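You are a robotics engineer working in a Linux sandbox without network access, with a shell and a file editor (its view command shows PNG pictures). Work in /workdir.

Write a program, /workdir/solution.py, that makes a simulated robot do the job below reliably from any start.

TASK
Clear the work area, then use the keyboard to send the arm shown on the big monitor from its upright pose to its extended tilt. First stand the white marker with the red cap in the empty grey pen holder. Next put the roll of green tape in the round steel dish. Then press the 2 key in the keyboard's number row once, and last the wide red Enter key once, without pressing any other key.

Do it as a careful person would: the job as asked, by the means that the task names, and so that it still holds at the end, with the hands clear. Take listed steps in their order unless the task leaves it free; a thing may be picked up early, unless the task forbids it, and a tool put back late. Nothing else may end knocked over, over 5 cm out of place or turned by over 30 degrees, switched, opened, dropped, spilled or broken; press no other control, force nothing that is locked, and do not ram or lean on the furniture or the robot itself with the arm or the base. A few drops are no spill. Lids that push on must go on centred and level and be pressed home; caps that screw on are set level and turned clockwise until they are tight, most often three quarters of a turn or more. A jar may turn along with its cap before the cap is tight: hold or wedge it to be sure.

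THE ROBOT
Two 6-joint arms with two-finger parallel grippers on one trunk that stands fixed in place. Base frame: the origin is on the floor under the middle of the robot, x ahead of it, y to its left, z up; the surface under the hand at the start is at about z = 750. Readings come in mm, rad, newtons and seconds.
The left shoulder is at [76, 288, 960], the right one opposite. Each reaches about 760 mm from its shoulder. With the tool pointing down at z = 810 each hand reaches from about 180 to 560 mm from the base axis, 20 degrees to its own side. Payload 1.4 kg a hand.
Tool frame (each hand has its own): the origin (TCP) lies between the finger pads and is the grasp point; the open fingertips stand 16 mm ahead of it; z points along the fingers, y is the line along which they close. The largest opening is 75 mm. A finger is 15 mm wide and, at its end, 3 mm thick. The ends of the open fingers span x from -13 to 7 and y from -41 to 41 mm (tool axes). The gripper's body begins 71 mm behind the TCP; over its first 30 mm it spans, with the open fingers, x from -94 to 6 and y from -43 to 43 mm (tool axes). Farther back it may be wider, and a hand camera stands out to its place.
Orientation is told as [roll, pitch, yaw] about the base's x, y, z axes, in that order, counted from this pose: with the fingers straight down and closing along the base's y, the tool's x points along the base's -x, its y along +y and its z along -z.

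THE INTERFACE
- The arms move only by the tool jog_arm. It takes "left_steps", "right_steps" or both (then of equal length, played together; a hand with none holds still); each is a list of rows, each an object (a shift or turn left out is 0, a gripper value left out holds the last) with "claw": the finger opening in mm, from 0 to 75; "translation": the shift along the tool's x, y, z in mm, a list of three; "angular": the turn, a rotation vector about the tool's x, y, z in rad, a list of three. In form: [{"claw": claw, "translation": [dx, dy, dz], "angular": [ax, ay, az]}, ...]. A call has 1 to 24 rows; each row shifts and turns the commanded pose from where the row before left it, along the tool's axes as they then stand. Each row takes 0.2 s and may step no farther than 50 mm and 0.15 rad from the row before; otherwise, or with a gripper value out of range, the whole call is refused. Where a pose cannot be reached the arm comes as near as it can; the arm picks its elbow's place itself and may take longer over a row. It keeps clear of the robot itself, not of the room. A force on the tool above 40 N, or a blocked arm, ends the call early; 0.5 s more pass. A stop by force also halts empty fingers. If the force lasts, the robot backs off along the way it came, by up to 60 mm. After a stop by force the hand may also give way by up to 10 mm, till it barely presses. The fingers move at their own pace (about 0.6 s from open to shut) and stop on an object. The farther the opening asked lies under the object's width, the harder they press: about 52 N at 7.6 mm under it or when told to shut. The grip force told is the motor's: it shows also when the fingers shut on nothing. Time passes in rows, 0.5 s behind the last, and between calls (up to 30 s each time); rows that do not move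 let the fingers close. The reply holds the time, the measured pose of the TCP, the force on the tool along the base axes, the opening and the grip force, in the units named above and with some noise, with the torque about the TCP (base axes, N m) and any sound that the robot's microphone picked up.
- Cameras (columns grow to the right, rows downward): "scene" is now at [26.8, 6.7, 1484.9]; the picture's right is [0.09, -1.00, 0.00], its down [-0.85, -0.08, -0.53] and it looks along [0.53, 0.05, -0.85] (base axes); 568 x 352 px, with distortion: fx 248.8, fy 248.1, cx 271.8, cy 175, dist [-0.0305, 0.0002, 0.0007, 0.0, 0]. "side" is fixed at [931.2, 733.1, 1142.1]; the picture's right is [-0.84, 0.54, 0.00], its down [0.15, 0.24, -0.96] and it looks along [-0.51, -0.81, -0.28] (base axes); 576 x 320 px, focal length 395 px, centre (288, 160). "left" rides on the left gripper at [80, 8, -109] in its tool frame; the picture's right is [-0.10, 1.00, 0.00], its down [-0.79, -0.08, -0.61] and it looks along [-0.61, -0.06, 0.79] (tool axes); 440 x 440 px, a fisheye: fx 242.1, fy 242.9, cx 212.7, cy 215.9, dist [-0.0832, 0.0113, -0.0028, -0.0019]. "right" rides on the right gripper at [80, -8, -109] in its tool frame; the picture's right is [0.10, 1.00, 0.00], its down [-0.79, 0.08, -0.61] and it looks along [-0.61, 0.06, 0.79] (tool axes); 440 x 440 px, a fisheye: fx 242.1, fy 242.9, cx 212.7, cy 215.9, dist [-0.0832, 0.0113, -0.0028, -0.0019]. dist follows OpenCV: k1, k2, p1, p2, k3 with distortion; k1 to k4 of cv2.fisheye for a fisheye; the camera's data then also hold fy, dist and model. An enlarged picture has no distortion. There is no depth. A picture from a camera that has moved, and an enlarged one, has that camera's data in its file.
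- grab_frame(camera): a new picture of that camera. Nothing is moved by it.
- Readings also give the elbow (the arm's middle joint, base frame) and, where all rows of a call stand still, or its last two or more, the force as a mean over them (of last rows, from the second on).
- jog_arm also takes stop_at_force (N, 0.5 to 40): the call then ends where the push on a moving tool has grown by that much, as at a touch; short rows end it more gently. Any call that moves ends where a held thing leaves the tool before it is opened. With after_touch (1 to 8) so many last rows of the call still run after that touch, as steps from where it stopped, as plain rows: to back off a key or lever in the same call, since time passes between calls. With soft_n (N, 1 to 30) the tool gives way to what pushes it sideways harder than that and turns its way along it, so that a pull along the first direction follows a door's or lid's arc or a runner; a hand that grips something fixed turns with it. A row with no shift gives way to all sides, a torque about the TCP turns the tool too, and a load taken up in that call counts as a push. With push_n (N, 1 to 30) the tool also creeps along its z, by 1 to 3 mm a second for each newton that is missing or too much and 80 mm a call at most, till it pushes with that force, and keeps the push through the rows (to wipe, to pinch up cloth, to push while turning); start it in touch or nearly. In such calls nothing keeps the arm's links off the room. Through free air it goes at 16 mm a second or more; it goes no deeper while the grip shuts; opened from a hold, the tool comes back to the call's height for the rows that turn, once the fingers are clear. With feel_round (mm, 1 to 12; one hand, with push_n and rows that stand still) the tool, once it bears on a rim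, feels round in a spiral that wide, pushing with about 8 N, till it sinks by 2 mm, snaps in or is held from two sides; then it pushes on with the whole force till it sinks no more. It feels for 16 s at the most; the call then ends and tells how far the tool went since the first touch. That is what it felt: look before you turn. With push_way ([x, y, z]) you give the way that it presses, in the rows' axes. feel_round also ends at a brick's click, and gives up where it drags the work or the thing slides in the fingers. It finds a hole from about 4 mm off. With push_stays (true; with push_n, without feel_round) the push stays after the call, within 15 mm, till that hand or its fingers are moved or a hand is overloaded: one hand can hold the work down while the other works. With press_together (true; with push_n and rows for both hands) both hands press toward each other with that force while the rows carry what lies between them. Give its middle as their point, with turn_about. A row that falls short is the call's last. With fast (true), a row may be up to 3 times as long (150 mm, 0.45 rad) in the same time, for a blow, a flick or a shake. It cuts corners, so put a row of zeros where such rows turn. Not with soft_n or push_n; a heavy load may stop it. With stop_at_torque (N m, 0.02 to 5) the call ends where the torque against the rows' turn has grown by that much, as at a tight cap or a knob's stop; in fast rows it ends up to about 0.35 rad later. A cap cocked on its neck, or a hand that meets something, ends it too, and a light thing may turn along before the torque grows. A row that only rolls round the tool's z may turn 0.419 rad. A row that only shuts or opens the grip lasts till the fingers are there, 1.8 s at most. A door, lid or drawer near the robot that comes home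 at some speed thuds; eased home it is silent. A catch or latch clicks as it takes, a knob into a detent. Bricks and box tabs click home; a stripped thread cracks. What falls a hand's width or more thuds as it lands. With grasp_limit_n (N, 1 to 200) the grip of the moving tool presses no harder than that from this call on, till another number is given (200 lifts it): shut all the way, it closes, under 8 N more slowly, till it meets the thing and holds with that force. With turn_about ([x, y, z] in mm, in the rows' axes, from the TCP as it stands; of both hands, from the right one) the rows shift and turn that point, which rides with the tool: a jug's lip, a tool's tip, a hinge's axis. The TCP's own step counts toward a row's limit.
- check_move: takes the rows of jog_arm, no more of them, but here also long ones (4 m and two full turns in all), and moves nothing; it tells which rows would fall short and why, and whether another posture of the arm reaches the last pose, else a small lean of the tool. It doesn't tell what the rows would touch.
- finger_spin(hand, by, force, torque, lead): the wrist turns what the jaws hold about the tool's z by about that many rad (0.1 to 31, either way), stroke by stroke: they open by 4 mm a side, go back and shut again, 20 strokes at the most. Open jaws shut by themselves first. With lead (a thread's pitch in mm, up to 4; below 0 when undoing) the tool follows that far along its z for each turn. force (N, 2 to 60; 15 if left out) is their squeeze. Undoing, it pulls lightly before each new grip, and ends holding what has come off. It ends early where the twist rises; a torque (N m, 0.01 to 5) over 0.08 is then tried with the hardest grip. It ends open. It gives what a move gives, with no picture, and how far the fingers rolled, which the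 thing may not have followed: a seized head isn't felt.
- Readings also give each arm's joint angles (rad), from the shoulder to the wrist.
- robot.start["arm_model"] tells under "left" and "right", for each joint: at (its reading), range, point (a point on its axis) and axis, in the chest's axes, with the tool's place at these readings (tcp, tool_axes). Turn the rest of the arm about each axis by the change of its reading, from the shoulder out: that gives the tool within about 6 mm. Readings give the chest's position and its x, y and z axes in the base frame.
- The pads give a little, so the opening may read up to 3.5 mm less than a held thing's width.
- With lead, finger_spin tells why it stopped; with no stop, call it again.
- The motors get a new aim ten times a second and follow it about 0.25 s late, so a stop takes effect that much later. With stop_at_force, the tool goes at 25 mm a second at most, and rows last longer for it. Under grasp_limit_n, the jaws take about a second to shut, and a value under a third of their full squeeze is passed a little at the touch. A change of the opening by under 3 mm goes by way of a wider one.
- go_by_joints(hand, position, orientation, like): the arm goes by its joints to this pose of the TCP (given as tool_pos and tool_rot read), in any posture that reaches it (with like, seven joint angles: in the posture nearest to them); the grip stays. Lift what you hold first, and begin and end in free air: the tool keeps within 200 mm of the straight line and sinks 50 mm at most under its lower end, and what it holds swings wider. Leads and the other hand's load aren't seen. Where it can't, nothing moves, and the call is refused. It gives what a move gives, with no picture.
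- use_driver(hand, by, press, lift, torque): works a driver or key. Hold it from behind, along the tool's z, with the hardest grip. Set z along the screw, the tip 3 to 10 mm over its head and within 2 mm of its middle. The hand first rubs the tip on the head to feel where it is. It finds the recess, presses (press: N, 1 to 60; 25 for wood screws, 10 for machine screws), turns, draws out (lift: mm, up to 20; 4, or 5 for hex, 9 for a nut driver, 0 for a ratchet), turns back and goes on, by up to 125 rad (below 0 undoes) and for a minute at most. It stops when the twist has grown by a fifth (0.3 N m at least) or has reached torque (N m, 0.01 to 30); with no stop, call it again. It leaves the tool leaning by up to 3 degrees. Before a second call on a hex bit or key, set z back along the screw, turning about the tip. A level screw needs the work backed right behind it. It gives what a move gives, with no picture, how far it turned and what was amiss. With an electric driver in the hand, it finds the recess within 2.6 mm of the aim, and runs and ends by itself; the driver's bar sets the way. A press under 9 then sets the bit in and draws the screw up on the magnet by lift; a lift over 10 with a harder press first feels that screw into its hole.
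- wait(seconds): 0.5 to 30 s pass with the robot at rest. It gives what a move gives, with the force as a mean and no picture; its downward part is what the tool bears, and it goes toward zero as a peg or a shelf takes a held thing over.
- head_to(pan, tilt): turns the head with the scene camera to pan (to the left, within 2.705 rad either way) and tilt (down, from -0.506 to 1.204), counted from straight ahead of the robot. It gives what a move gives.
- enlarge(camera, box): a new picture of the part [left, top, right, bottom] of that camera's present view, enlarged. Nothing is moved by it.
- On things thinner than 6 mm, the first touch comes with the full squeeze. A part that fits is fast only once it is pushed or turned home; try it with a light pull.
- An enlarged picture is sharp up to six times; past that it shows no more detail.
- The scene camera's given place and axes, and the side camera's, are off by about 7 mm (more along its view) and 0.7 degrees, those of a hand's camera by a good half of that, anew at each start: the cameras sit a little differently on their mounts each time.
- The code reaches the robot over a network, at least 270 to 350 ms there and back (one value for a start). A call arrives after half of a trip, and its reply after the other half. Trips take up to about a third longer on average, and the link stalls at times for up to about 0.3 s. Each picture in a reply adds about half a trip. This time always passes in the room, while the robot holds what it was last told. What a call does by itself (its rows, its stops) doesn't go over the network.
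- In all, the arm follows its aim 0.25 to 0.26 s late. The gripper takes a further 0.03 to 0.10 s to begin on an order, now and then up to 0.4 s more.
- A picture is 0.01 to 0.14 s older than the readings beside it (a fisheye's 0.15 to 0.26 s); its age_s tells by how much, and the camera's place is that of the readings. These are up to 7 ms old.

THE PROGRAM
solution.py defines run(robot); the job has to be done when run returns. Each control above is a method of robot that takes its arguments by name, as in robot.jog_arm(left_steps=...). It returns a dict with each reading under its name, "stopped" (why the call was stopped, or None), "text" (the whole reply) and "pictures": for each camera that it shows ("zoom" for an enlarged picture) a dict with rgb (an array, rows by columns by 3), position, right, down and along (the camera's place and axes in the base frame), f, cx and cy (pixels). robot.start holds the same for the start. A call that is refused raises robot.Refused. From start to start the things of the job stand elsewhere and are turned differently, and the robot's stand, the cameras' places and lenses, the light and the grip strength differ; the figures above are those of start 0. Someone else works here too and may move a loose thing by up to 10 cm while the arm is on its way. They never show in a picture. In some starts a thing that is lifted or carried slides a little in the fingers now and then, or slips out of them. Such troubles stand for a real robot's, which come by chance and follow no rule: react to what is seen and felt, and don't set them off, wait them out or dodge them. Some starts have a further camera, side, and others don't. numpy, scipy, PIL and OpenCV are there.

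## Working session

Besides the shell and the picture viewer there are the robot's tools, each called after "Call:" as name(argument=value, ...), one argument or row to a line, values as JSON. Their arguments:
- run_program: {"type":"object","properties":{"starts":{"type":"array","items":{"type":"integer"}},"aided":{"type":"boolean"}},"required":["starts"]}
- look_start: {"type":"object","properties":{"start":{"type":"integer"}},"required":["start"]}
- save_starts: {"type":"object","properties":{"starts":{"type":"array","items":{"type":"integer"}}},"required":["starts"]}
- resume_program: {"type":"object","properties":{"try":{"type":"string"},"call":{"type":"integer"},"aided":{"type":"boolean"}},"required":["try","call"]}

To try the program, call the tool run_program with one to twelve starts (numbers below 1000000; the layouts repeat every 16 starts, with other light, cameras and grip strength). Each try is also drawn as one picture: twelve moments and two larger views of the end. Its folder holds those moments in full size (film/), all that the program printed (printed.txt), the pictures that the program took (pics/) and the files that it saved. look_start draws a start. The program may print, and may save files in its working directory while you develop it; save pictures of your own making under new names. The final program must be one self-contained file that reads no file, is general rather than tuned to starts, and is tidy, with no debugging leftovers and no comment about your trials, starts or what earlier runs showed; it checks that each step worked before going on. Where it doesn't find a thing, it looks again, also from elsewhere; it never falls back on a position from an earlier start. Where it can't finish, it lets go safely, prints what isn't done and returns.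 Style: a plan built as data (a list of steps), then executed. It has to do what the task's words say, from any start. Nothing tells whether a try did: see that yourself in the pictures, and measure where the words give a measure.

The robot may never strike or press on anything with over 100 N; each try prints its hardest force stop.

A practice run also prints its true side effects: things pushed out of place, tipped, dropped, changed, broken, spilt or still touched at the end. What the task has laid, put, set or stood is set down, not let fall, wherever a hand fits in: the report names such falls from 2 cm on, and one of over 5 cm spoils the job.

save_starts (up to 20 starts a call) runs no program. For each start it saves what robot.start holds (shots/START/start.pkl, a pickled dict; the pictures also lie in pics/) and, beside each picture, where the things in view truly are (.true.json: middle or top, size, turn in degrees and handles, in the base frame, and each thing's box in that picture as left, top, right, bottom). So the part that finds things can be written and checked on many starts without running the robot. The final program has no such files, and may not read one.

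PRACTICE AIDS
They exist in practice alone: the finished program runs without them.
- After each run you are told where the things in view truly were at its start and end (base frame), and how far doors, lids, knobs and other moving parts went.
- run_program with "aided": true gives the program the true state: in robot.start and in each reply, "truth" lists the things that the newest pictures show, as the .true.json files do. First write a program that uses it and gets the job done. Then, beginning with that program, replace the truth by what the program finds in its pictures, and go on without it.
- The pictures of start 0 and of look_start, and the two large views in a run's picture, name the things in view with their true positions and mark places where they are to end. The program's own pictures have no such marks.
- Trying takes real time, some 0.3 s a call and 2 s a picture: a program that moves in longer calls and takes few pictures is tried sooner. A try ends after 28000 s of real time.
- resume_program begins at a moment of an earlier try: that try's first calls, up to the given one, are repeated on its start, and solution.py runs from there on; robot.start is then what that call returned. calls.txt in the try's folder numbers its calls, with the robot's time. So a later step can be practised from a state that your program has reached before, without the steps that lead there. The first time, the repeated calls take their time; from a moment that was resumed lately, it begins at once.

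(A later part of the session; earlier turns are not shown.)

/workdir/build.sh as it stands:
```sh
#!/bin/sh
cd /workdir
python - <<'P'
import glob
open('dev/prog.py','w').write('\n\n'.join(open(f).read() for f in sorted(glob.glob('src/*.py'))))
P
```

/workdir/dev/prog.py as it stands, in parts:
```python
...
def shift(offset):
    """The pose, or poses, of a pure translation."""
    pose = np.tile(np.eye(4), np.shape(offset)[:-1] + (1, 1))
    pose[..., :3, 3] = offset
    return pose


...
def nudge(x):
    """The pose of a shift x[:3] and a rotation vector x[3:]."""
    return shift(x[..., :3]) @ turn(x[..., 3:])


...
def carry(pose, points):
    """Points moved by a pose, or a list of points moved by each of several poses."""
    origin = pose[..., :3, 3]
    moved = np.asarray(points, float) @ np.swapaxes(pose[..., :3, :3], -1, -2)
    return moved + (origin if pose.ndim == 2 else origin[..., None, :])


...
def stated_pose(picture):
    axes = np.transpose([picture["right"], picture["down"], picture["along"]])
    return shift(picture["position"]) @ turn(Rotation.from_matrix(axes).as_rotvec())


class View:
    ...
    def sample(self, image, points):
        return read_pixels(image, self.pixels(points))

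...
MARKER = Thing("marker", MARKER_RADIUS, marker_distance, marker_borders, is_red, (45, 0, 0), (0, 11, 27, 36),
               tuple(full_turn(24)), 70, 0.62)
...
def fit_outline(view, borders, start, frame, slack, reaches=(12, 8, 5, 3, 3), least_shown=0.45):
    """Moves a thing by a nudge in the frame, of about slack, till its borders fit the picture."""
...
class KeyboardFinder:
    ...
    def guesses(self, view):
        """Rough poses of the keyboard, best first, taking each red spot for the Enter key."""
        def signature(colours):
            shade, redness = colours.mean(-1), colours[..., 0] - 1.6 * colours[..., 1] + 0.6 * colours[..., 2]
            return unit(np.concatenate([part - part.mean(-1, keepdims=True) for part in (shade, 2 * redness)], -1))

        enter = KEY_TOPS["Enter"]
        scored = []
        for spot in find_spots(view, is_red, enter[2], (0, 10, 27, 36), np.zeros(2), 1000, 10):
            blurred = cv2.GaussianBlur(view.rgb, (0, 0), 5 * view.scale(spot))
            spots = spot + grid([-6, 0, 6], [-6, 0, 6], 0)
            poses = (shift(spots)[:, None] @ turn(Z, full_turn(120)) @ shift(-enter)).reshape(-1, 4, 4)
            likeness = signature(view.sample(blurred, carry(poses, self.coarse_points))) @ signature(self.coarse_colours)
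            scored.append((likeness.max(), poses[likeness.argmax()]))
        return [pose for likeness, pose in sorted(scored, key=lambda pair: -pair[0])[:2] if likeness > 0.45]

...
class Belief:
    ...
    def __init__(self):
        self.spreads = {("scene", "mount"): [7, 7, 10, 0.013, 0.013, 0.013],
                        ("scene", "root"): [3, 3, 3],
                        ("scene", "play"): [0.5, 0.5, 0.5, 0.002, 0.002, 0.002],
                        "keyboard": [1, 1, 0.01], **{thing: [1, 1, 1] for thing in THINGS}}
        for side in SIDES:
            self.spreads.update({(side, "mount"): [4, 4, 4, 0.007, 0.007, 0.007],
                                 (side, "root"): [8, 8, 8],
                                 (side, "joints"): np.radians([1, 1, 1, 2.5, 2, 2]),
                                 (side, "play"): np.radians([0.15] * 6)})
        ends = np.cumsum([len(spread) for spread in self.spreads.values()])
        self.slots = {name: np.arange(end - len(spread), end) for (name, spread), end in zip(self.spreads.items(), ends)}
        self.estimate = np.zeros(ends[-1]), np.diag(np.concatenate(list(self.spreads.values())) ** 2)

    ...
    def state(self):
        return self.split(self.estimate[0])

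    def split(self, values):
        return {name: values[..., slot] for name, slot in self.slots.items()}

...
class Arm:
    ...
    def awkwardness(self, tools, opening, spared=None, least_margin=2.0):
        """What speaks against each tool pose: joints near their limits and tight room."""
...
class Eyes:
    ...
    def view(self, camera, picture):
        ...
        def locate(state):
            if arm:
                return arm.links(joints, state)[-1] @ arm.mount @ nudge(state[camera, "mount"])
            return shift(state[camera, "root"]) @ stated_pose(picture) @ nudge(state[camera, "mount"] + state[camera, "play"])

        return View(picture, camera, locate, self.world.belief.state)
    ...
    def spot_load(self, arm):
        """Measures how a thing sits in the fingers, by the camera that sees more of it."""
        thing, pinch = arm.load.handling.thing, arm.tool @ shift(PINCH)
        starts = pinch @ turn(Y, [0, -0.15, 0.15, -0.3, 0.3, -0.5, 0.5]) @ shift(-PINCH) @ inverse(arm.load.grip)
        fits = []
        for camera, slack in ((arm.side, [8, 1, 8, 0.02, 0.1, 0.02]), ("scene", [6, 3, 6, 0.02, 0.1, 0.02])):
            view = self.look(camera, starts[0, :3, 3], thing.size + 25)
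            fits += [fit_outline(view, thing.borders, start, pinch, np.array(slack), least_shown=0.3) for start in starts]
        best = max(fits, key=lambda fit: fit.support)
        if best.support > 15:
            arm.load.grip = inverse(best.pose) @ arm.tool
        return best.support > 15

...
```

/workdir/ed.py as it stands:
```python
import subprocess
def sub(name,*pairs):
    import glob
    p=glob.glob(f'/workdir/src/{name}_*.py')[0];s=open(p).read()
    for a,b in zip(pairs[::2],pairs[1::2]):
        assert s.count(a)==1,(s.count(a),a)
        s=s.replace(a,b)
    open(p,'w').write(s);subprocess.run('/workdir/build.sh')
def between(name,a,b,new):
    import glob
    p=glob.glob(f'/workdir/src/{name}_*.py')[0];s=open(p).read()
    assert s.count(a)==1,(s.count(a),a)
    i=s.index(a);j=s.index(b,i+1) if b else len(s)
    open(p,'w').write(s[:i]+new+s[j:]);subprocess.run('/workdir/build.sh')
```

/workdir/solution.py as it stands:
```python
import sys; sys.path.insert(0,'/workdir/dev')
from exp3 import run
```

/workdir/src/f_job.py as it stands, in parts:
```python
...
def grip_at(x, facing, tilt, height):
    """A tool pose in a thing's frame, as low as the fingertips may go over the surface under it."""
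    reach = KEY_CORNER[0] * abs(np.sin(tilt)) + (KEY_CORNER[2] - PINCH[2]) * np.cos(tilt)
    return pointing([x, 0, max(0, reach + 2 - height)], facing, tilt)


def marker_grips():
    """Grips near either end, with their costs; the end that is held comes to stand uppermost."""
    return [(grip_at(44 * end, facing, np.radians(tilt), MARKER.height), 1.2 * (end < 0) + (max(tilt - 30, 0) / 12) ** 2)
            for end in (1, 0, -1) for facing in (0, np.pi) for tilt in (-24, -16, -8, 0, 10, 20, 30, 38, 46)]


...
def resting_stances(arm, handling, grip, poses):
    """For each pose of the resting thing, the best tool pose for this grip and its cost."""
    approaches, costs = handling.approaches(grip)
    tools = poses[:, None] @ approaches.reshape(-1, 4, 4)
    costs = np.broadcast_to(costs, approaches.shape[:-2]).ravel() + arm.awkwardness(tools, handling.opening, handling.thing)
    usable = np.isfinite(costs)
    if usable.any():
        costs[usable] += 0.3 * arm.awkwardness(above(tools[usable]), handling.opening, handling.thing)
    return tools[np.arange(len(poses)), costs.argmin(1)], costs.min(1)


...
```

```bash
cd /workdir && python - <<'P'
from ed import *
sub('b','''            likeness = signature(view.sample(blurred, carry(poses, self.coarse_points))) @ signature(self.coarse_colours)
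''','''            seen = view.sample(blurred, carry(poses, self.coarse_points))
            likeness = signature(seen) @ signature(self.coarse_colours)
''')
sub('c','''        self.slots = {name: np.arange(end - len(spread), end) for (name, spread), end in zip(self.spreads.items(), ends)}
''','''        self.slots = dict(zip(self.spreads, np.split(np.arange(ends[-1]), ends)))
''')
sub('e','''            return shift(state[camera, "root"]) @ stated_pose(picture) @ nudge(state[camera, "mount"] + state[camera, "play"])
''','''            askew = nudge(state[camera, "mount"] + state[camera, "play"])
            return shift(state[camera, "root"]) @ stated_pose(picture) @ askew
''','''            fits += [fit_outline(view, thing.borders, start, pinch, np.array(slack), least_shown=0.3) for start in starts]
''','''            fits += [fit_outline(view, thing.borders, start, pinch, np.array(slack), least_shown=0.3)
                     for start in starts]
''')
sub('f','''    """Grips near either end, with their costs; the end that is held comes to stand uppermost."""
    return [(grip_at(44 * end, facing, np.radians(tilt), MARKER.height), 1.2 * (end < 0) + (max(tilt - 30, 0) / 12) ** 2)
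''','''    """Grips along the marker, with their costs; the end that is held comes to stand uppermost."""
    return [(grip_at(44 * end, facing, np.radians(tilt), MARKER.height),
             1.2 * (end < 0) + (max(tilt - 30, 0) / 12) ** 2)
''','''    costs = np.broadcast_to(costs, approaches.shape[:-2]).ravel() + arm.awkwardness(tools, handling.opening, handling.thing)
''','''    costs = np.broadcast_to(costs, approaches.shape[:-2]).ravel()
    costs = costs + arm.awkwardness(tools, handling.opening, handling.thing)
''')
P
awk 'length>120{print FILENAME": "FNR": "length}' src/*.py; cat dev/harness.py; cat dev/events.py
printf "import sys; sys.path.insert(0,'/workdir/dev')\nfrom harness import run\n" > solution.py; df -h /workdir | tail -1
```

```text
"""Dev wrapper: records calls, prints diagnostics."""
import pickle,time,traceback,os,functools
import numpy as np, cv2
import prog
from prog import *
np.set_printoptions(precision=1,suppress=True,linewidth=200)
NAMES={MARKER:'marker pen',HOLDER:'pen holder',TAPE:'insulating tape',DISH:'steel parts dish'}
LOG=[];OUT=[];TRUTH={};CLOCK=[0];ECHO=[False]
def say(*a):
    s=f"[{len(LOG)} {CLOCK[0]:.0f}s] "+' '.join(str(x) for x in a);OUT.append(s)
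    if ECHO[0]: print(s)
class Rec:
    def __init__(s,robot): s.robot=robot;s.start=robot.start;s.Refused=robot.Refused;LOG.append(('start',{},robot.start))
    def __getattr__(s,name):
        def f(**k):
            try: r=getattr(s.robot,name)(**k)
            except s.Refused as e: LOG.append((name,k,str(e)));raise
            LOG.append((name,k,r));CLOCK[0]=r.get('clock',CLOCK[0])
            for t in r.get('truth',[]): TRUTH[t['name']]=t
            for l in r.get('text','').split('\n'):
                if 'sound' in l.lower() or 'heard' in l.lower(): say('SOUND',l)
            return r
        return f
def short(x):
    if isinstance(x,(Thing,)): return x.name
    if isinstance(x,Handling): return x.thing.name
    if isinstance(x,Arm): return x.side
    if isinstance(x,np.ndarray): return str(x[:3,3] if x.shape==(4,4) else x) if x.shape==(4,4) or x.ndim<2 and x.size<=16 else '..'
    if isinstance(x,tuple): return '('+','.join(short(y) for y in x)+')'
    if isinstance(x,float): return f'{x:.2f}'
    return str(x)[:30]
def wrap(cls,name,after=None,before=False):
    f=getattr(cls,name)
    @functools.wraps(f)
    def g(self,*a,**k):
        if before: say('>',name,*map(short,a))
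        r=f(self,*a,**k)
        if not before: say(name,*([self.side] if isinstance(self,Arm) else []),*map(short,a),'->',short(r),after(self,r,*a,**k) if after else '')
        return r
    setattr(cls,name,g)
FITS=[]
_fit=prog.fit_outline
def fit(view,borders,*a,**k):
    r=_fit(view,borders,*a,**k);FITS.append((len(LOG),view,borders,r,len(a)>3));del FITS[:-400];return r
prog.fit_outline=fit
def best(rough=False):
    c=[f for f in FITS if f[0]==len(LOG) and (rough or not f[4])]
    return max(c,key=lambda f:f[3][1]) if c else None
SHOTS=[]
def shot(tag,rough=False,b=None):
    b=b or best(rough)
    if b is None: return 'nofit'
    n,v,borders,(T,m,su),_=b
    P=v.pixels(carry(T,borders(carry(inverse(T),v.eye))[:,0]));c=(P.min(0)+P.max(0))/2;r=np.ptp(P,axis=0).max()*.65;k=110/r
    M=np.array([[k,0,110-k*c[0]],[0,k,110-k*c[1]]]);im=cv2.warpAffine((v.rgb*(.6+.4*v.clear[...,None])).astype(np.uint8)[:,:,::-1].copy(),M,(220,220))
    for p in P: cv2.circle(im,tuple(((p-c)*k+110).round().astype(int).tolist()),0,(255,60,0),-1)
    cv2.putText(im,f'{n} {v.camera[0]} {tag} {m:.2f}',(2,12),0,.45,(0,0,255));SHOTS.append(im)
    return f'{v.camera[0]} match {m:.2f} sup {su:.0f}'
def true_pos(th):
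    t=TRUTH.get(NAMES[th])
    return None if t is None else np.array(t['centre'])+(Z*20.5 if th is DISH else 0)
def a_spot(s,r,camera,thing,*a,**k):
    t=true_pos(thing)
    return shot(thing.name[:4])+(f" at {s.world.place(thing)} h {np.degrees(s.world.headings[thing]):.0f}"+(f" ERR {s.world.place(thing)-t}" if t is not None else '') if r else '')
def a_load(s,r,arm,*a,**k):
    if not arm.load: return 'gone'
    th=arm.load.handling.thing;t=true_pos(th);G=arm.load.grip
    return ' | '.join(shot('load',b=max(F,key=lambda f:f[3][2])) for F in(FITS[-14:-7],FITS[-7:]))+f" pinch {carry(G,PINCH)} tilt {np.degrees(np.arcsin(-G[2,0])):.1f} x {G[:3,0]*10} y {G[:3,1]*10} w {arm.opening}"+(f" ERR {(arm.tool@inverse(G))[:3,3]-t}" if t is not None else '')
def a_kb(s,r,camera,*a,**k):
    st=s.world.belief.state;t=TRUTH.get('two key')
    return f"kb {st['keyboard']*[1,1,57.3]}"+(f" j {np.degrees(st[camera,'joints'])} root {st[camera,'root']} m {st[camera,'mount']*[1,1,1,57,57,57]} play {np.degrees(st[camera,'play'])*10}" if camera!='scene' else '')
wrap(Eyes,'spot',a_spot);wrap(Eyes,'spot_load',a_load);wrap(Eyes,'spot_keyboard',a_kb);wrap(Eyes,'read_monitor')
wrap(Eyes,'spot_fingertips',lambda s,r,arm:shot('fing',True)+f" d {(carry(arm.mount,r[0])-FINGERTIPS).mean(0)}")
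for n in('go','slide'): wrap(Arm,n,lambda s,r,t,*a,**k:f"miss {s.miss(t)} lag {s.lag*1000} F {s.reading('contact_force')}")
wrap(Arm,'set_fingers',lambda s,r,o:s.opening)
for n in('choose_way','close_in','lower','choose_stance'): wrap(Worker,n)
for n in('take','stow','lay_down'): wrap(Worker,n,before=True)
def pr(*a): say('PRINT',*a);ECHO[0] or print(*a)
prog.print=pr
def save(folder='.'):
    open(folder+'/diag.txt','w').write('\n'.join(OUT)+'\n')
    if SHOTS:
        rows=-(-len(SHOTS)//8);M=np.zeros((rows*220,8*220,3),np.uint8)
        for i,im in enumerate(SHOTS): M[i//8*220:i//8*220+220,i%8*220:i%8*220+220]=im
        cv2.imwrite(folder+'/fits.jpg',M)
def run(robot):
    t=time.process_time()
    try: prog.run(Rec(robot))
    except Exception: print(traceback.format_exc()[-1500:])
    import resource;print(f'cpu {time.process_time()-t:.0f}s calls {len(LOG)} rss {resource.getrusage(0).ru_maxrss//1024}MB')
    save();pickle.dump(LOG,open('log.pkl','wb'))
"""Jumps of true positions in aided runs."""
import pickle,sys,numpy as np,glob
np.set_printoptions(precision=0,suppress=True)
for f in sys.argv[1:]:
    L=pickle.load(open(f+'/log.pkl','rb'));last={};out=[];R={};epoch=0;was=False
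    for i,(c,a,r) in enumerate(L):
        if not isinstance(r,dict): continue
        R.update(r)
        held=any(5<R.get(s+'_grip_width',0) and R.get(s+'_grasp_force',0)>8 for s in('left','right'))
        epoch+=held
        for t in [t for t in r.get('truth',[]) if t['name'] in('marker pen','insulating tape','pen holder','steel parts dish')]:
            p=np.array(t.get('centre',t.get('top',[0,0,0])),float);n=t['name']
            if n in last and np.linalg.norm(p-last[n][0])>3 and (epoch==last[n][2] and not last[n][3] or n not in('marker pen','insulating tape')): out.append(f"{n} {last[n][0]}->{p} calls {last[n][1]}-{i+1} t={R['clock']:.0f}")
            last[n]=(p,i+1,epoch,held)
    print(f.split('/')[-1],'; '.join(out)[:500])
/dev/vda        252G  5.4G   76G   7% /
```

Call:
run_program(
  starts=[50,48,35,36,37,39],
  aided=true,
)

```text
start 50: the program ran to its end; ended at 350 s after 207 calls; force stops 0; side effects: none; picture: runs/033_start50/film.png
truly, at the start (base frame, mm): marker pen middle [528.0, -340.0, 759.0], turned -47.0 degrees; pen holder middle [509.0, -90.0, 797.0], turned -75.0 degrees; insulating tape middle [646.0, 3.0, 775.0], turned -90.0 degrees; steel parts dish middle [645.0, 240.0, 771.0], turned -90.0 degrees; two key middle [521.0, 396.0, 786.0], slid to -0.0 (shut 0.0, open 4.0); enter key middle [483.0, 180.0, 783.0], slid to -0.0 (shut 0.0, open 4.0); bolt middle [350.0, -520.0, 759.0], turned -10.0 degrees; bolt middle [340.0, -555.0, 759.0], turned 7.0 degrees; nut middle [425.0, -515.0, 754.0], turned -90.0 degrees; run switch middle [417.0, -611.0, 794.0], turned to -22.0 degrees (shut -22.0, open 22.0); nut middle [435.0, -545.0, 754.0], turned -70.0 degrees; washer middle [470.0, -520.0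, 751.0], turned -90.0 degrees; washer middle [490.0, -550.0, 751.0], turned -90.0 degrees; motor test jig middle [435.0, -660.0, 780.0], turned -90.0 degrees; test disc middle [435.0, -700.0, 822.0], turned to -0.0 degrees (shut 0.0, open 360.0); supply lead middle [620.0, -531.0, 753.0]
truly, at the end (base frame, mm): marker pen middle [505.0, -94.0, 821.0], turned 92.0 degrees; pen holder middle [509.0, -90.0, 797.0], turned -75.0 degrees; insulating tape middle [644.0, 241.0, 773.0], turned -75.0 degrees; steel parts dish middle [645.0, 240.0, 771.0], turned -90.0 degrees; two key middle [521.0, 396.0, 786.0], slid to -0.0 (shut 0.0, open 4.0); enter key middle [483.0, 180.0, 783.0], slid to -0.0 (shut 0.0, open 4.0); bolt middle [340.0, -555.0, 759.0], turned 7.0 degrees; bolt middle [350.0, -520.0, 759.0], turned -10.0 degrees; nut middle [425.0, -515.0, 754.0], turned -90.0 degrees; nut middle [435.0, -545.0, 754.0], turned -70.0 degrees; ctrl key middle [445.0, 432.0, 780.0], slid to -0.0 (shut 0.0, open 4.0); test disc middle [435.0, -700.0, 822.0], turned to -0.0 degrees (shut 0.0, open 360.0); function key middle [445.0, 408.0, 780.0], slid to -0.0 (shut 0.0, open 4.0); motor test jig middle [435.0, -660.0, 780.0], turned -90.0 degrees; alt key middle [445.0, 384.0, 780.0], slid to -0.0 (shut 0.0, open 4.0); shift key middle [464.0, 422.0, 782.0], slid to -0.0 (shut 0.0, open 4.0)
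truly, parts that move: two key slides from 0 (shut) to 4 (open) mm: -0 at the start, -0 to -0 on the way, -0 at the end; enter key slides from 0 (shut) to 4 (open) mm: -0 at the start, -0 to -0 on the way, -0 at the end; run switch turns from -22 (shut) to 22 (open) degrees: -22 at the start, -22 to -22 on the way, -22 at the end; test disc turns from 0 (shut) to 360 (open) degrees: -0 at the start, -0 to -0 on the way, -0 at the end; ctrl key slides from 0 (shut) to 4 (open) mm: -0 at the start, -0 to -0 on the way, -0 at the end; function key slides from 0 (shut) to 4 (open) mm: -0 at the start, -0 to -0 on the way, -0 at the end; shift key slides from 0 (shut) to 4 (open) mm: -0 at the start, -0 to -0 on the way, -0 at the end; letter n key slides from 0 (shut) to 4 (open) mm: -0 at the start, -0 to -0 on the way, -0 at the end
Done: find the things and calibrate the arms
Done: stand the marker in the pen holder
Done: put the tape in the dish
Done: press the 2 key
Done: press the Enter key
cpu 32s calls 208 rss 376MB

start 48: the program ran to its end; ended at 438 s after 270 calls; force stops 0; side effects: none; picture: runs/033_start48/film.png
truly, at the start (base frame, mm): marker pen middle [580.0, -308.0, 759.0], turned 16.0 degrees; pen holder middle [494.0, -173.0, 797.0], turned -54.0 degrees; insulating tape middle [696.0, -47.0, 775.0], turned -90.0 degrees; steel parts dish middle [695.0, 190.0, 771.0], turned -90.0 degrees; two key middle [571.0, 346.0, 786.0], slid to -0.0 (shut 0.0, open 4.0); enter key middle [533.0, 130.0, 783.0], slid to -0.0 (shut 0.0, open 4.0); bolt middle [400.0, -570.0, 759.0], turned -10.0 degrees; nut middle [475.0, -565.0, 754.0], turned -90.0 degrees; washer middle [520.0, -570.0, 751.0], turned -90.0 degrees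; bolt middle [390.0, -605.0, 759.0], turned 7.0 degrees; nut middle [485.0, -595.0, 754.0], turned -70.0 degrees; washer middle [540.0, -600.0, 751.0], turned -90.0 degrees; menu key middle [495.0, 144.0, 780.0], slid to -0.0 (shut 0.0, open 4.0); right ctrl key middle [495.0, 120.0, 780.0], slid to -0.0 (shut 0.0, open 4.0); system key middle [495.0, 168.0, 780.0], slid to -0.0 (shut 0.0, open 4.0); left arrow key middle [495.0, 94.0, 780.0], slid to -0.0 (shut 0.0, open 4.0)
truly, at the end (base frame, mm): marker pen middle [492.0, -173.0, 821.0], turned 81.0 degrees; pen holder middle [494.0, -173.0, 797.0], turned -54.0 degrees; insulating tape middle [683.0, 191.0, 773.0], turned -94.0 degrees; steel parts dish middle [695.0, 190.0, 771.0], turned -90.0 degrees; two key middle [571.0, 346.0, 786.0], slid to -0.0 (shut 0.0, open 4.0); enter key middle [533.0, 130.0, 783.0], slid to -0.0 (shut 0.0, open 4.0); bolt middle [400.0, -570.0, 759.0], turned -10.0 degrees; bolt middle [390.0, -605.0, 759.0], turned 7.0 degrees; run switch middle [467.0, -661.0, 794.0], turned to -22.0 degrees (shut -22.0, open 22.0); nut middle [475.0, -565.0, 754.0], turned -90.0 degrees; nut middle [485.0, -595.0, 754.0], turned -70.0 degrees; ctrl key middle [495.0, 382.0, 780.0], slid to -0.0 (shut 0.0, open 4.0); function key middle [495.0, 358.0, 780.0], slid to -0.0 (shut 0.0, open 4.0); test disc middle [485.0, -750.0, 822.0], turned to -0.0 degrees (shut 0.0, open 360.0); shift key middle [514.0, 372.0, 782.0], slid to -0.0 (shut 0.0, open 4.0); motor test jig middle [485.0, -710.0, 780.0], turned -90.0 degrees
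truly, parts that move: two key slides from 0 (shut) to 4 (open) mm: -0 at the start, -0 to -0 on the way, -0 at the end; enter key slides from 0 (shut) to 4 (open) mm: -0 at the start, -0 to -0 on the way, -0 at the end; menu key slides from 0 (shut) to 4 (open) mm: -0 at the start, -0 to -0 on the way, -0 at the end; right ctrl key slides from 0 (shut) to 4 (open) mm: -0 at the start, -0 to -0 on the way, -0 at the end; system key slides from 0 (shut) to 4 (open) mm: -0 at the start, -0 to -0 on the way, -0 at the end; left arrow key slides from 0 (shut) to 4 (open) mm: -0 at the start, -0 to -0 on the way, -0 at the end; run switch turns from -22 (shut) to 22 (open) degrees: -22 at the start, -22 to -22 on the way, -22 at the end; right arrow key slides from 0 (shut) to 4 (open) mm: -0 at the start, -0 to -0 on the way, -0 at the end
Done: find the things and calibrate the arms
Done: stand the marker in the pen holder
Done: put the tape in the dish
Done: press the 2 key
Done: press the Enter key
cpu 31s calls 271 rss 424MB

start 35: the program ran to its end; ended at 369 s after 208 calls; force stops 0; side effects: none; picture: runs/033_start35/film.png
truly, at the start (base frame, mm): marker pen middle [444.0, -394.0, 759.0], turned -110.0 degrees; pen holder middle [392.0, -169.0, 797.0], turned 46.0 degrees; insulating tape middle [646.0, -47.0, 775.0], turned -90.0 degrees; steel parts dish middle [645.0, 190.0, 771.0], turned -90.0 degrees; two key middle [521.0, 346.0, 786.0], slid to -0.0 (shut 0.0, open 4.0); enter key middle [483.0, 130.0, 783.0], slid to -0.0 (shut 0.0, open 4.0); nut middle [425.0, -565.0, 754.0], turned -90.0 degrees; bolt middle [350.0, -570.0, 759.0], turned -10.0 degrees; washer middle [470.0, -570.0, 751.0], turned -90.0 degrees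; menu key middle [445.0, 144.0, 780.0], slid to -0.0 (shut 0.0, open 4.0); right ctrl key middle [445.0, 120.0, 780.0], slid to -0.0 (shut 0.0, open 4.0); system key middle [445.0, 168.0, 780.0], slid to -0.0 (shut 0.0, open 4.0); nut middle [435.0, -595.0, 754.0], turned -70.0 degrees; left arrow key middle [445.0, 94.0, 780.0], slid to -0.0 (shut 0.0, open 4.0); right alt key middle [445.0, 191.0, 780.0], slid to -0.0 (shut 0.0, open 4.0); down arrow key middle [445.0, 75.0, 780.0], slid to -0.0 (shut 0.0, open 4.0)
truly, at the end (base frame, mm): marker pen middle [394.0, -172.0, 821.0], turned 79.0 degrees; pen holder middle [392.0, -169.0, 797.0], turned 46.0 degrees; insulating tape middle [638.0, 188.0, 773.0], turned -77.0 degrees; steel parts dish middle [645.0, 190.0, 771.0], turned -90.0 degrees; two key middle [521.0, 346.0, 786.0], slid to -0.0 (shut 0.0, open 4.0); enter key middle [483.0, 130.0, 783.0], slid to -0.0 (shut 0.0, open 4.0); bolt middle [350.0, -570.0, 759.0], turned -10.0 degrees; bolt middle [340.0, -605.0, 759.0], turned 7.0 degrees; ctrl key middle [445.0, 382.0, 780.0], slid to -0.0 (shut 0.0, open 4.0); function key middle [445.0, 358.0, 780.0], slid to -0.0 (shut 0.0, open 4.0); shift key middle [464.0, 372.0, 782.0], slid to -0.0 (shut 0.0, open 4.0); alt key middle [445.0, 334.0, 780.0], slid to -0.0 (shut 0.0, open 4.0); caps lock key middle [483.0, 377.0, 783.0], slid to -0.0 (shut 0.0, open 4.0); letter z key middle [464.0, 341.0, 781.0], slid to -0.0 (shut 0.0, open 4.0); letter a key middle [483.0, 351.0, 783.0], slid to -0.0 (shut 0.0, open 4.0); letter x key middle [464.0, 322.0, 781.0], slid to -0.0 (shut 0.0, open 4.0)
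truly, parts that move: two key slides from 0 (shut) to 4 (open) mm: -0 at the start, -0 to -0 on the way, -0 at the end; enter key slides from 0 (shut) to 4 (open) mm: -0 at the start, -0 to -0 on the way, -0 at the end; menu key slides from 0 (shut) to 4 (open) mm: -0 at the start, -0 to -0 on the way, -0 at the end; right ctrl key slides from 0 (shut) to 4 (open) mm: -0 at the start, -0 to -0 on the way, -0 at the end; system key slides from 0 (shut) to 4 (open) mm: -0 at the start, -0 to -0 on the way, -0 at the end; left arrow key slides from 0 (shut) to 4 (open) mm: -0 at the start, -0 to -0 on the way, -0 at the end; right alt key slides from 0 (shut) to 4 (open) mm: -0 at the start, -0 to -0 on the way, -0 at the end; down arrow key slides from 0 (shut) to 4 (open) mm: -0 at the start, -0 to -0 on the way, -0 at the end
Done: find the things and calibrate the arms
Done: stand the marker in the pen holder
Done: put the tape in the dish
Done: press the 2 key
Done: press the Enter key
cpu 34s calls 209 rss 425MB

start 36: the program ran to its end; ended at 333 s after 207 calls; force stops 0; side effects: none; picture: runs/033_start36/film.png
truly, at the start (base frame, mm): marker pen middle [496.0, -200.0, 759.0], turned -94.0 degrees; pen holder middle [415.0, -69.0, 797.0], turned 99.0 degrees; insulating tape middle [646.0, 3.0, 775.0], turned -90.0 degrees; steel parts dish middle [645.0, 240.0, 771.0], turned -90.0 degrees; two key middle [521.0, 396.0, 786.0], slid to -0.0 (shut 0.0, open 4.0); enter key middle [483.0, 180.0, 783.0], slid to -0.0 (shut 0.0, open 4.0); nut middle [425.0, -515.0, 754.0], turned -90.0 degrees; bolt middle [350.0, -520.0, 759.0], turned -10.0 degrees; washer middle [470.0, -520.0, 751.0], turned -90.0 degrees; nut middle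 [435.0, -545.0, 754.0], turned -70.0 degrees; bolt middle [340.0, -555.0, 759.0], turned 7.0 degrees; washer middle [490.0, -550.0, 751.0], turned -90.0 degrees; menu key middle [445.0, 194.0, 780.0], slid to -0.0 (shut 0.0, open 4.0); right ctrl key middle [445.0, 170.0, 780.0], slid to -0.0 (shut 0.0, open 4.0); system key middle [445.0, 218.0, 780.0], slid to -0.0 (shut 0.0, open 4.0); left arrow key middle [445.0, 144.0, 780.0], slid to -0.0 (shut 0.0, open 4.0)
truly, at the end (base frame, mm): marker pen middle [414.0, -71.0, 821.0], turned 76.0 degrees; pen holder middle [415.0, -69.0, 797.0], turned 99.0 degrees; insulating tape middle [643.0, 241.0, 773.0], turned -54.0 degrees; steel parts dish middle [645.0, 240.0, 771.0], turned -90.0 degrees; two key middle [521.0, 396.0, 786.0], slid to -0.0 (shut 0.0, open 4.0); enter key middle [483.0, 180.0, 783.0], slid to -0.0 (shut 0.0, open 4.0); bolt middle [340.0, -555.0, 759.0], turned 7.0 degrees; bolt middle [350.0, -520.0, 759.0], turned -10.0 degrees; ctrl key middle [445.0, 432.0, 780.0], slid to -0.0 (shut 0.0, open 4.0); nut middle [425.0, -515.0, 754.0], turned -90.0 degrees; function key middle [445.0, 408.0, 780.0], slid to -0.0 (shut 0.0, open 4.0); nut middle [435.0, -545.0, 754.0], turned -70.0 degrees; test disc middle [435.0, -700.0, 822.0], turned to -0.0 degrees (shut 0.0, open 360.0); alt key middle [445.0, 384.0, 780.0], slid to -0.0 (shut 0.0, open 4.0); shift key middle [464.0, 422.0, 782.0], slid to -0.0 (shut 0.0, open 4.0); motor test jig middle [435.0, -660.0, 780.0], turned -90.0 degrees
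truly, parts that move: two key slides from 0 (shut) to 4 (open) mm: -0 at the start, -0 to -0 on the way, -0 at the end; enter key slides from 0 (shut) to 4 (open) mm: -0 at the start, -0 to -0 on the way, -0 at the end; menu key slides from 0 (shut) to 4 (open) mm: -0 at the start, -0 to -0 on the way, -0 at the end; right ctrl key slides from 0 (shut) to 4 (open) mm: -0 at the start, -0 to -0 on the way, -0 at the end; system key slides from 0 (shut) to 4 (open) mm: -0 at the start, -0 to -0 on the way, -0 at the end; left arrow key slides from 0 (shut) to 4 (open) mm: -0 at the start, -0 to -0 on the way, -0 at the end; run switch turns from -22 (shut) to 22 (open) degrees: -22 at the start, -22 to -22 on the way, -22 at the end; ctrl key slides from 0 (shut) to 4 (open) mm: -0 at the start, -0 to -0 on the way, -0 at the end
Done: find the things and calibrate the arms
Done: stand the marker in the pen holder
Done: put the tape in the dish
Done: press the 2 key
Done: press the Enter key
cpu 32s calls 208 rss 438MB

start 37: the program ran to its end; ended at 376 s after 218 calls; force stops 0; side effects: none; picture: runs/033_start37/film.png
truly, at the start (base frame, mm): marker pen middle [475.0, -342.0, 759.0], turned 149.0 degrees; pen holder middle [544.0, -209.0, 797.0], turned 7.0 degrees; insulating tape middle [646.0, 3.0, 775.0], turned -90.0 degrees; steel parts dish middle [645.0, 240.0, 771.0], turned -90.0 degrees; two key middle [521.0, 396.0, 786.0], slid to -0.0 (shut 0.0, open 4.0); enter key middle [483.0, 180.0, 783.0], slid to -0.0 (shut 0.0, open 4.0); space key middle [445.0, 313.0, 781.0], slid to -0.0 (shut 0.0, open 4.0); letter n key middle [464.0, 296.0, 781.0], slid to -0.0 (shut 0.0, open 4.0); letter b key middle [464.0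, 315.0, 781.0], slid to -0.0 (shut 0.0, open 4.0); letter m key middle [464.0, 277.0, 781.0], slid to -0.0 (shut 0.0, open 4.0); letter v key middle [464.0, 334.0, 781.0], slid to -0.0 (shut 0.0, open 4.0); right alt key middle [445.0, 241.0, 780.0], slid to -0.0 (shut 0.0, open 4.0); comma key middle [464.0, 258.0, 781.0], slid to -0.0 (shut 0.0, open 4.0); letter h key middle [483.0, 306.0, 783.0], slid to -0.0 (shut 0.0, open 4.0); letter c key middle [464.0, 353.0, 781.0], slid to -0.0 (shut 0.0, open 4.0); letter j key middle [483.0, 287.0, 783.0], slid to -0.0 (shut 0.0, open 4.0)
truly, at the end (base frame, mm): marker pen middle [542.0, -212.0, 821.0], turned 81.0 degrees; pen holder middle [544.0, -209.0, 797.0], turned 7.0 degrees; insulating tape middle [644.0, 240.0, 773.0], turned -73.0 degrees; steel parts dish middle [645.0, 240.0, 771.0], turned -90.0 degrees; two key middle [521.0, 396.0, 786.0], slid to -0.0 (shut 0.0, open 4.0); enter key middle [483.0, 180.0, 783.0], slid to -0.0 (shut 0.0, open 4.0); bolt middle [340.0, -555.0, 759.0], turned 7.0 degrees; bolt middle [350.0, -520.0, 759.0], turned -10.0 degrees; run switch middle [417.0, -611.0, 794.0], turned to -22.0 degrees (shut -22.0, open 22.0); ctrl key middle [445.0, 432.0, 780.0], slid to -0.0 (shut 0.0, open 4.0); nut middle [425.0, -515.0, 754.0], turned -90.0 degrees; function key middle [445.0, 408.0, 780.0], slid to -0.0 (shut 0.0, open 4.0); nut middle [435.0, -545.0, 754.0], turned -70.0 degrees; alt key middle [445.0, 384.0, 780.0], slid to -0.0 (shut 0.0, open 4.0); shift key middle [464.0, 422.0, 782.0], slid to -0.0 (shut 0.0, open 4.0); test disc middle [435.0, -700.0, 822.0], turned to -0.0 degrees (shut 0.0, open 360.0)
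truly, parts that move: two key slides from 0 (shut) to 4 (open) mm: -0 at the start, -0 to -0 on the way, -0 at the end; enter key slides from 0 (shut) to 4 (open) mm: -0 at the start, -0 to -0 on the way, -0 at the end; space key slides from 0 (shut) to 4 (open) mm: -0 at the start, -0 to -0 on the way, -0 at the end; letter n key slides from 0 (shut) to 4 (open) mm: -0 at the start, -0 to -0 on the way, -0 at the end; letter b key slides from 0 (shut) to 4 (open) mm: -0 at the start, -0 to -0 on the way, -0 at the end; letter m key slides from 0 (shut) to 4 (open) mm: -0 at the start, -0 to -0 on the way, -0 at the end; letter v key slides from 0 (shut) to 4 (open) mm: -0 at the start, -0 to -0 on the way, -0 at the end; right alt key slides from 0 (shut) to 4 (open) mm: -0 at the start, -0 to -0 on the way, -0 at the end
Done: find the things and calibrate the arms
Done: stand the marker in the pen holder
Done: put the tape in the dish
Done: press the 2 key
Done: press the Enter key
cpu 45s calls 219 rss 394MB

start 39: the program ran to its end; ended at 544 s after 337 calls; force stops 0; side effects: none; picture: runs/033_start39/film.png
truly, at the start (base frame, mm): marker pen middle [493.0, -404.0, 759.0], turned 138.0 degrees; pen holder middle [402.0, -255.0, 797.0], turned 27.0 degrees; insulating tape middle [596.0, -97.0, 775.0], turned -90.0 degrees; steel parts dish middle [611.0, 158.0, 771.0], turned -179.0 degrees; two key middle [471.0, 296.0, 786.0], slid to -0.0 (shut 0.0, open 4.0); enter key middle [433.0, 79.0, 783.0], slid to -0.0 (shut 0.0, open 4.0); function key middle [395.0, 308.0, 780.0], slid to -0.0 (shut 0.0, open 4.0); alt key middle [395.0, 284.0, 780.0], slid to -0.0 (shut 0.0, open 4.0); ctrl key middle [395.0, 332.0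, 780.0], slid to -0.0 (shut 0.0, open 4.0); letter z key middle [414.0, 291.0, 781.0], slid to -0.0 (shut 0.0, open 4.0); shift key middle [414.0, 322.0, 782.0], slid to -0.0 (shut 0.0, open 4.0); letter x key middle [414.0, 272.0, 781.0], slid to -0.0 (shut 0.0, open 4.0); letter c key middle [414.0, 253.0, 781.0], slid to -0.0 (shut 0.0, open 4.0); letter a key middle [433.0, 301.0, 783.0], slid to -0.0 (shut 0.0, open 4.0); letter s key middle [433.0, 282.0, 783.0], slid to -0.0 (shut 0.0, open 4.0); letter v key middle [414.0, 234.0, 781.0], slid to -0.0 (shut 0.0, open 4.0)
truly, at the end (base frame, mm): marker pen middle [401.0, -255.0, 821.0], turned 82.0 degrees; pen holder middle [402.0, -255.0, 797.0], turned 27.0 degrees; insulating tape middle [608.0, 158.0, 773.0], turned -147.0 degrees; steel parts dish middle [611.0, 158.0, 771.0], turned -179.0 degrees; two key middle [471.0, 296.0, 786.0], slid to -0.0 (shut 0.0, open 4.0); enter key middle [433.0, 79.0, 783.0], slid to -0.0 (shut 0.0, open 4.0); bolt middle [300.0, -620.0, 759.0], turned -10.0 degrees; bolt middle [290.0, -655.0, 759.0], turned 7.0 degrees; ctrl key middle [395.0, 332.0, 780.0], slid to -0.0 (shut 0.0, open 4.0); function key middle [395.0, 308.0, 780.0], slid to -0.0 (shut 0.0, open 4.0); shift key middle [414.0, 322.0, 782.0], slid to -0.0 (shut 0.0, open 4.0); caps lock key middle [433.0, 327.0, 783.0], slid to -0.0 (shut 0.0, open 4.0); motor test jig middle [385.0, -760.0, 780.0], turned -90.0 degrees; alt key middle [395.0, 284.0, 780.0], slid to -0.0 (shut 0.0, open 4.0); test disc middle [385.0, -800.0, 822.0], turned to -0.0 degrees (shut 0.0, open 360.0); letter z key middle [414.0, 291.0, 781.0], slid to -0.0 (shut 0.0, open 4.0)
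truly, parts that move: two key slides from 0 (shut) to 4 (open) mm: -0 at the start, -0 to -0 on the way, -0 at the end; enter key slides from 0 (shut) to 4 (open) mm: -0 at the start, -0 to -0 on the way, -0 at the end; function key slides from 0 (shut) to 4 (open) mm: -0 at the start, -0 to -0 on the way, -0 at the end; alt key slides from 0 (shut) to 4 (open) mm: -0 at the start, -0 to -0 on the way, -0 at the end; ctrl key slides from 0 (shut) to 4 (open) mm: -0 at the start, -0 to -0 on the way, -0 at the end; letter z key slides from 0 (shut) to 4 (open) mm: -0 at the start, -0 to -0 on the way, -0 at the end; shift key slides from 0 (shut) to 4 (open) mm: -0 at the start, -0 to -0 on the way, -0 at the end; letter x key slides from 0 (shut) to 4 (open) mm: -0 at the start, -0 to -0 on the way, -0 at the end
Done: find the things and calibrate the arms
Setback: the right arm stopped: stopped in row 7 (right hand): the held thing left the tool; the commanded pose is now the measured one
Done: stand the marker in the pen holder
Done: put the tape in the dish
Setback: the fingers do not come to rest over the 2 key
Setback: the fingers do not come to rest over the 2 key
Setback: the fingers do not come to rest over the 2 key
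Setback: the fingers do not come to rest over the 2 key
Not done: press the 2 key; press the Enter key
cpu 46s calls 338 rss 438MB
```

```bash
cd /workdir; cat dev/d.sh; sed -n '/Done: put the tape/,$p' runs/033_start39/diag.txt | sed 's/ root .* play/ play/' | cut -c1-170 | head -48
```

```text
#!/bin/sh
# d.sh RUN FROM TO [width]
sed -n "/$2/,/$3/p" /workdir/runs/$1/diag.txt | sed 's/lag \[[^]]*\]//; s/-> None //; s/  */ /g' | cut -c1-${4:-170}
[205 353s] PRINT Done: put the tape in the dish
[206 356s] slide left [538.  179.2 950. ] -> None miss [-0.3  0.9 -1.8] lag [ 3.  12.5 11.2  7.6  4.5  7.8] F [-8.1, 1.8, -1.9]
[208 360s] spot_keyboard scene -> True kb [465.8 294.7 -89.9]
[208 360s] choose_stance 2 -> (left,[  0.8  -1.7 808.3]) 
[209 362s] set_fingers left 0 -> None 0.0
[210 366s] go left [464.  293.9 848.3] -> None miss [-1.5  1.  -3.9] lag [3.9 6.8 5.2 6.9 5.7 6.5] F [2.7, 0.5, 1.8]
[211 368s] slide left [464.  293.9 848.3] -> None miss [-4.5  0.9 -4.7] lag [4.4 6.8 5.2 5.6 5.4 6.2] F [-0.8, 1.3, -1.9]
[213 369s] spot_keyboard left -> True kb [465.7 294.7 -90. ] j [-0.9  0.6  0.1 -1.  -3.3  0. ] play [-0.2 -0.1  0.5  1.1  0.8 -0.3]
[214 372s] slide left [464.  293.9 828.3] -> None miss [-2.7 -0.3 -3. ] lag [3.8 6.3 3.8 4.  5.4 6.2] F [-1.1, 0.0, 3.3]
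[216 373s] spot_keyboard left -> True kb [465.6 294.7 -89.9] j [-0.9  0.6  0.2 -1.  -3.2  0. ] play [-0.5 -0.3  0.2  0.7  0.5  0.3]
[217 375s] slide left [463.9 293.9 816.3] -> None miss [-3.1  1.1 -1.4] lag [3.8 8.2 3.  3.1 5.4 6.2] F [-0.3, 0.0, 1.5]
[219 377s] spot_keyboard left -> True kb [465.5 294.9 -89.9] j [-1.   0.6  0.2 -1.  -3.2 -0. ] play [-2.2 -0.1 -0.2  0.6  0.6 -0.3]
[220 379s] slide left [463.7 294.1 816.3] -> None miss [-4.9  1.1 -3.8] lag [3.8 7.8 3.  4.1 5.4 6.2] F [-5.2, 0.2, 0.9]
[222 380s] spot_keyboard left -> True kb [465.3 295.  -89.9] j [-1.   0.6  0.3 -1.1 -3.2 -0. ] play [-2.3 -0.2  0.3  0.4  0.8 -0.3]
[223 383s] slide left [463.6 294.2 816.3] -> None miss [-4.7 -2.2 -3.9] lag [3.8 7.8 3.  4.1 5.4 6.2] F [-0.5, 1.2, 0.3]
[225 384s] spot_keyboard left -> True kb [465.3 295.1 -89.9] j [-1.   0.6  0.3 -1.1 -3.2 -0. ] play [-0.9  0.   0.2  0.4  0.2  0.5]
[226 387s] slide left [463.5 294.3 816.3] -> None miss [-5.6  0.9 -4.5] lag [3.8 7.8 3.  4.1 4.7 6.2] F [-1.3, 0.4, -0.7]
[228 388s] spot_keyboard left -> True kb [465.2 295.1 -89.9] j [-1.   0.6  0.4 -1.1 -3.2 -0.1] play [-1.2  0.   0.3  0.4  0.7 -0.5]
[229 390s] slide left [463.5 294.3 816.3] -> None miss [-6.2 -0.2 -4.5] lag [3.8 7.8 3.  4.6 4.7 6.3] F [0.3, -0.2, -0.6]
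[231 392s] spot_keyboard left -> True kb [465.2 295.2 -89.9] j [-1.   0.6  0.4 -1.1 -3.2 -0.1] play [-0.7  0.2  0.2  0.4  0.5 -0.1]
[232 394s] slide left [463.5 294.4 816.3] -> None miss [-5.2  0.1 -4.7] lag [3.8 7.8 3.  4.6 4.7 6.3] F [2.0, 0.5, -0.5]
[234 396s] spot_keyboard left -> True kb [465.2 295.2 -89.9] j [-1.   0.6  0.4 -1.1 -3.2 -0.1] play [-0.6  0.2  0.4  0.5  0.3 -0.1]
[234 396s] PRINT Setback: the fingers do not come to rest over the 2 key
[235 398s] slide left [458.2 294.5 881.6] -> None miss [-5.6 -0.6 -7.1] lag [3.8 9.6 7.1 7.6 4.7 6.3] F [-0.2, 1.1, -4.7]
[239 404s] read_monitor -> (0,0.01) 
[242 407s] spot_keyboard scene -> True kb [468.2 295.4 -89.8]
[242 407s] choose_stance 2 -> (left,[ -0.7  -1.8 808.3]) 
[242 407s] set_fingers left 0 -> None 0.0
[243 412s] go left [466.4 296.1 848.3] -> None miss [-5.   1.4 -4.1] lag [4.2 9.2 6.4 6.2 6.2 6. ] F [-4.3, 1.4, 1.5]
[244 414s] slide left [466.4 296.1 848.3] -> None miss [-6.2  0.9 -5.5] lag [4.2 9.5 6.4 8.6 6.2 6. ] F [-3.6, -0.1, -0.3]
[246 415s] spot_keyboard left -> True kb [468.2 295.3 -89.8] j [-0.9  0.6  0.4 -1.1 -3.2 -0.1] play [ 1.2 -0.6  0.3  0.6 -1.2  0.4]
[247 418s] slide left [466.4 296.  828.3] -> None miss [-4.1 -1.7 -3.3] lag [3.5 9.7 4.6 6.1 6.2 6. ] F [-3.0, -0.2, 1.8]
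[249 419s] spot_keyboard left -> True kb [468.2 295.3 -89.8] j [-0.9  0.6  0.4 -1.1 -3.2 -0.1] play [ 1.2 -0.2 -0.1  0.1 -1.   0.2]
[250 422s] slide left [466.4 295.9 816.3] -> None miss [-3.4  1.6 -3.2] lag [3.5 9.5 3.5 4.3 5.3 7.5] F [-0.7, 0.4, 2.2]
[252 423s] spot_keyboard left -> True kb [468.3 295.3 -89.8] j [-0.9  0.6  0.4 -1.1 -3.3 -0. ] play [-1.4  0.  -0.2  0.1 -0.3  0.6]
[253 425s] slide left [466.4 296.  816.3] -> None miss [-4.   0.4 -3. ] lag [2.5 9.5 3.5 4.9 3.9 7.5] F [1.8, -1.1, -0.4]
[255 427s] spot_keyboard left -> True kb [468.3 295.3 -89.8] j [-0.9  0.6  0.4 -1.1 -3.3 -0. ] play [-1.6  0.3 -0.  -0.  -1.   0.1]
[256 429s] slide left [466.5 296.  816.3] -> None miss [-4.  -0.2 -3.2] lag [2.  9.5 3.5 4.9 3.1 6.8] F [0.3, 0.1, -1.3]
[258 430s] spot_keyboard left -> True kb [468.3 295.3 -89.8] j [-0.9  0.6  0.4 -1.1 -3.3 -0. ] play [0.  0.2 0.1 0.2 0.3 0.2]
[259 432s] slide left [466.5 296.  816.3] -> None miss [-4.9 -0.7 -3.3] lag [2.  9.5 3.5 4.9 3.1 4.6] F [-1.8, 0.7, -1.0]
[261 434s] spot_keyboard left -> True kb [468.3 295.3 -89.8] j [-0.9  0.6  0.3 -1.1 -3.3 -0. ] play [ 1.1  0.4 -0.1 -0.3 -0.6  0. ]
[262 436s] slide left [466.5 296.  816.3] -> None miss [-4.5  0.3 -3.2] lag [2.  9.5 3.5 4.9 3.1 4.9] F [-0.8, 0.0, -0.9]
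[264 437s] spot_keyboard left -> True kb [468.3 295.3 -89.8] j [-0.9  0.6  0.3 -1.1 -3.3 -0. ] play [ 1.   0.5 -0.1 -0.4 -0.6 -0.7]
[265 440s] slide left [466.5 295.9 816.3] -> None miss [-3.8  0.3 -3.2] lag [2.  9.5 3.5 4.9 3.1 4.9] F [2.1, -0.4, -0.4]
[267 441s] spot_keyboard left -> True kb [468.3 295.2 -89.8] j [-0.9  0.6  0.3 -1.  -3.3 -0. ] play [ 0.7  0.5 -0.1 -0.1 -0.4 -0. ]
[267 441s] PRINT Setback: the fingers do not come to rest over the 2 key
[268 444s] slide left [462.7 296.1 883. ] -> None miss [-3.5  0.2 -7. ] lag [ 2.  14.7  6.2  5.2  3.1  4.9] F [-0.7, -0.5, -3.0]
[272 450s] read_monitor -> (0,0.01) 
```

```bash
cd /workdir && sed -n '/Done: find/,/Done: stand/p' runs/033_start39/diag.txt | sed 's/ lag .* F/ F/' | cut -c1-190 | sed -n 7,42p
```

```text
[68 124s] spot right marker -> True r match 0.97 sup 121 at [ 487.  -407.9  758.5] h 139 ERR [-6.  -3.9 -0.5]
[68 124s] choose_way marker -> (right,..,None) 
[68 124s] > take right marker ..
[69 128s] set_fingers right 46.00 -> None 46.0
[70 131s] go right [ 446.6 -374.6  825.7] -> None miss [-0.9  1.5 -1.7] F [3.5, -1.0, -0.7]
[72 132s] spot right marker -> True r match 0.76 sup 53 at [ 486.4 -407.2  758.7] h 138 ERR [-6.6 -3.2 -0.3]
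[74 136s] slide right [ 448.  -374.7  794.2] -> None miss [-0.4  1.7 -0.7] F [2.2, -0.6, -1.0]
[76 138s] spot right marker -> True r match 0.79 sup 52 at [ 486.7 -407.1  758.6] h 138 ERR [-6.3 -3.1 -0.4]
[76 138s] close_in right marker [48.6  1.  10.7] -> True 
[80 145s] slide right [ 449.8 -375.5  769.3] -> None miss [-0.1 -0.1  0.5] F [0.0, 0.0, -0.5]
[81 147s] set_fingers right 0 -> None 19.0
[82 150s] PRINT Setback: the right arm stopped: stopped in row 7 (right hand): the held thing left the tool; the commanded pose is now the measured one
[84 153s] slide right [ 445.3 -373.6  894.2] -> None miss [-2.5 -0.5  0.9] F [0.9, -0.3, -2.7]
[87 158s] spot scene pen holder -> True s match 0.88 sup 70 at [ 394.8 -255.3  797.1] h 27 ERR [-7.2 -0.3  0.1]
[89 163s] go right [ 397.  -281.2 1003.9] -> None miss [-0.3 -1.  -0.6] F [-3.2, 0.6, -0.9]
[93 168s] spot scene pen holder -> True s match 0.89 sup 72 at [ 394.8 -255.4  797.1] h 27 ERR [-7.2 -0.4  0.1]
[96 170s] spot scene marker [ 451.  -374.   758.7] 50 -> True s match 0.76 sup 63 at [ 486.8 -406.1  758.5] h 150 ERR [ -9.2 -11.1  -0.5]
[97 175s] go right [ 394.7 -291.4  953.9] -> None miss [-0.2  1.  -1.1] F [-6.8, 0.9, -2.1]
[99 177s] spot right pen holder -> True r match 0.98 sup 100 at [ 394.  -255.6  797.3] h 27 ERR [-8.  -0.6  0.3]
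[100 180s] go right [ 466.1 -401.3  915.5] -> None miss [ 0.4 -0.3  1.3] F [-6.2, 3.6, -1.4]
[102 181s] spot right marker -> True r match 0.95 sup 114 at [ 487.9 -405.   758.6] h 150 ERR [ -8.1 -10.   -0.4]
[102 181s] choose_way marker -> (right,..,None) 
[102 181s] > take right marker ..
[103 186s] set_fingers right 46.00 -> None 46.1
[104 188s] go right [ 442.5 -378.7  825.7] -> None miss [-1.  -1.1 -0.4] F [4.9, -2.3, -0.2]
[106 190s] spot right marker -> True r match 0.92 sup 83 at [ 490.6 -397.5  758.7] h 150 ERR [-5.4 -2.5 -0.3]
[108 194s] slide right [ 446.9 -372.5  794.2] -> None miss [-1.3  0.9 -0.3] F [-0.6, -0.3, -1.5]
[110 195s] spot right marker -> True r match 0.85 sup 62 at [ 491.3 -397.7  758.6] h 150 ERR [-4.7 -2.7 -0.4]
[110 195s] close_in right marker [48.8  0.  10.7] -> True 
[111 198s] slide right [ 449.  -373.5  769.2] -> None miss [-2.  -0.2 -0.7] F [-2.0, -0.3, 3.2]
[112 199s] set_fingers right 0 -> None 19.0
[113 202s] slide right [ 445.7 -371.6  825.7] -> None miss [-4.3  1.4 -3.1] F [0.5, 0.3, -3.3]
[116 203s] spot_load right -> True r match 0.64 sup 21 | s match 0.00 sup 0 pinch [57.6  0.5  8.1] tilt 27.3 x [ 8.9  0.  -4.6] y [ -0.  -10.   -0.1] w 19.0 ERR [ 7.2 -7.9 -3.4]
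[116 203s] > stow right
[117 210s] go right [ 390.8 -271.7  994.5] -> None miss [-0.  -0.7 -0.2] F [-4.7, 5.3, -0.3]
[118 210s] spot scene pen holder -> True s match 0.85 sup 56 at [ 394.7 -255.6  797.3] h 27 ERR [-7.3 -0.6  0.3]
```

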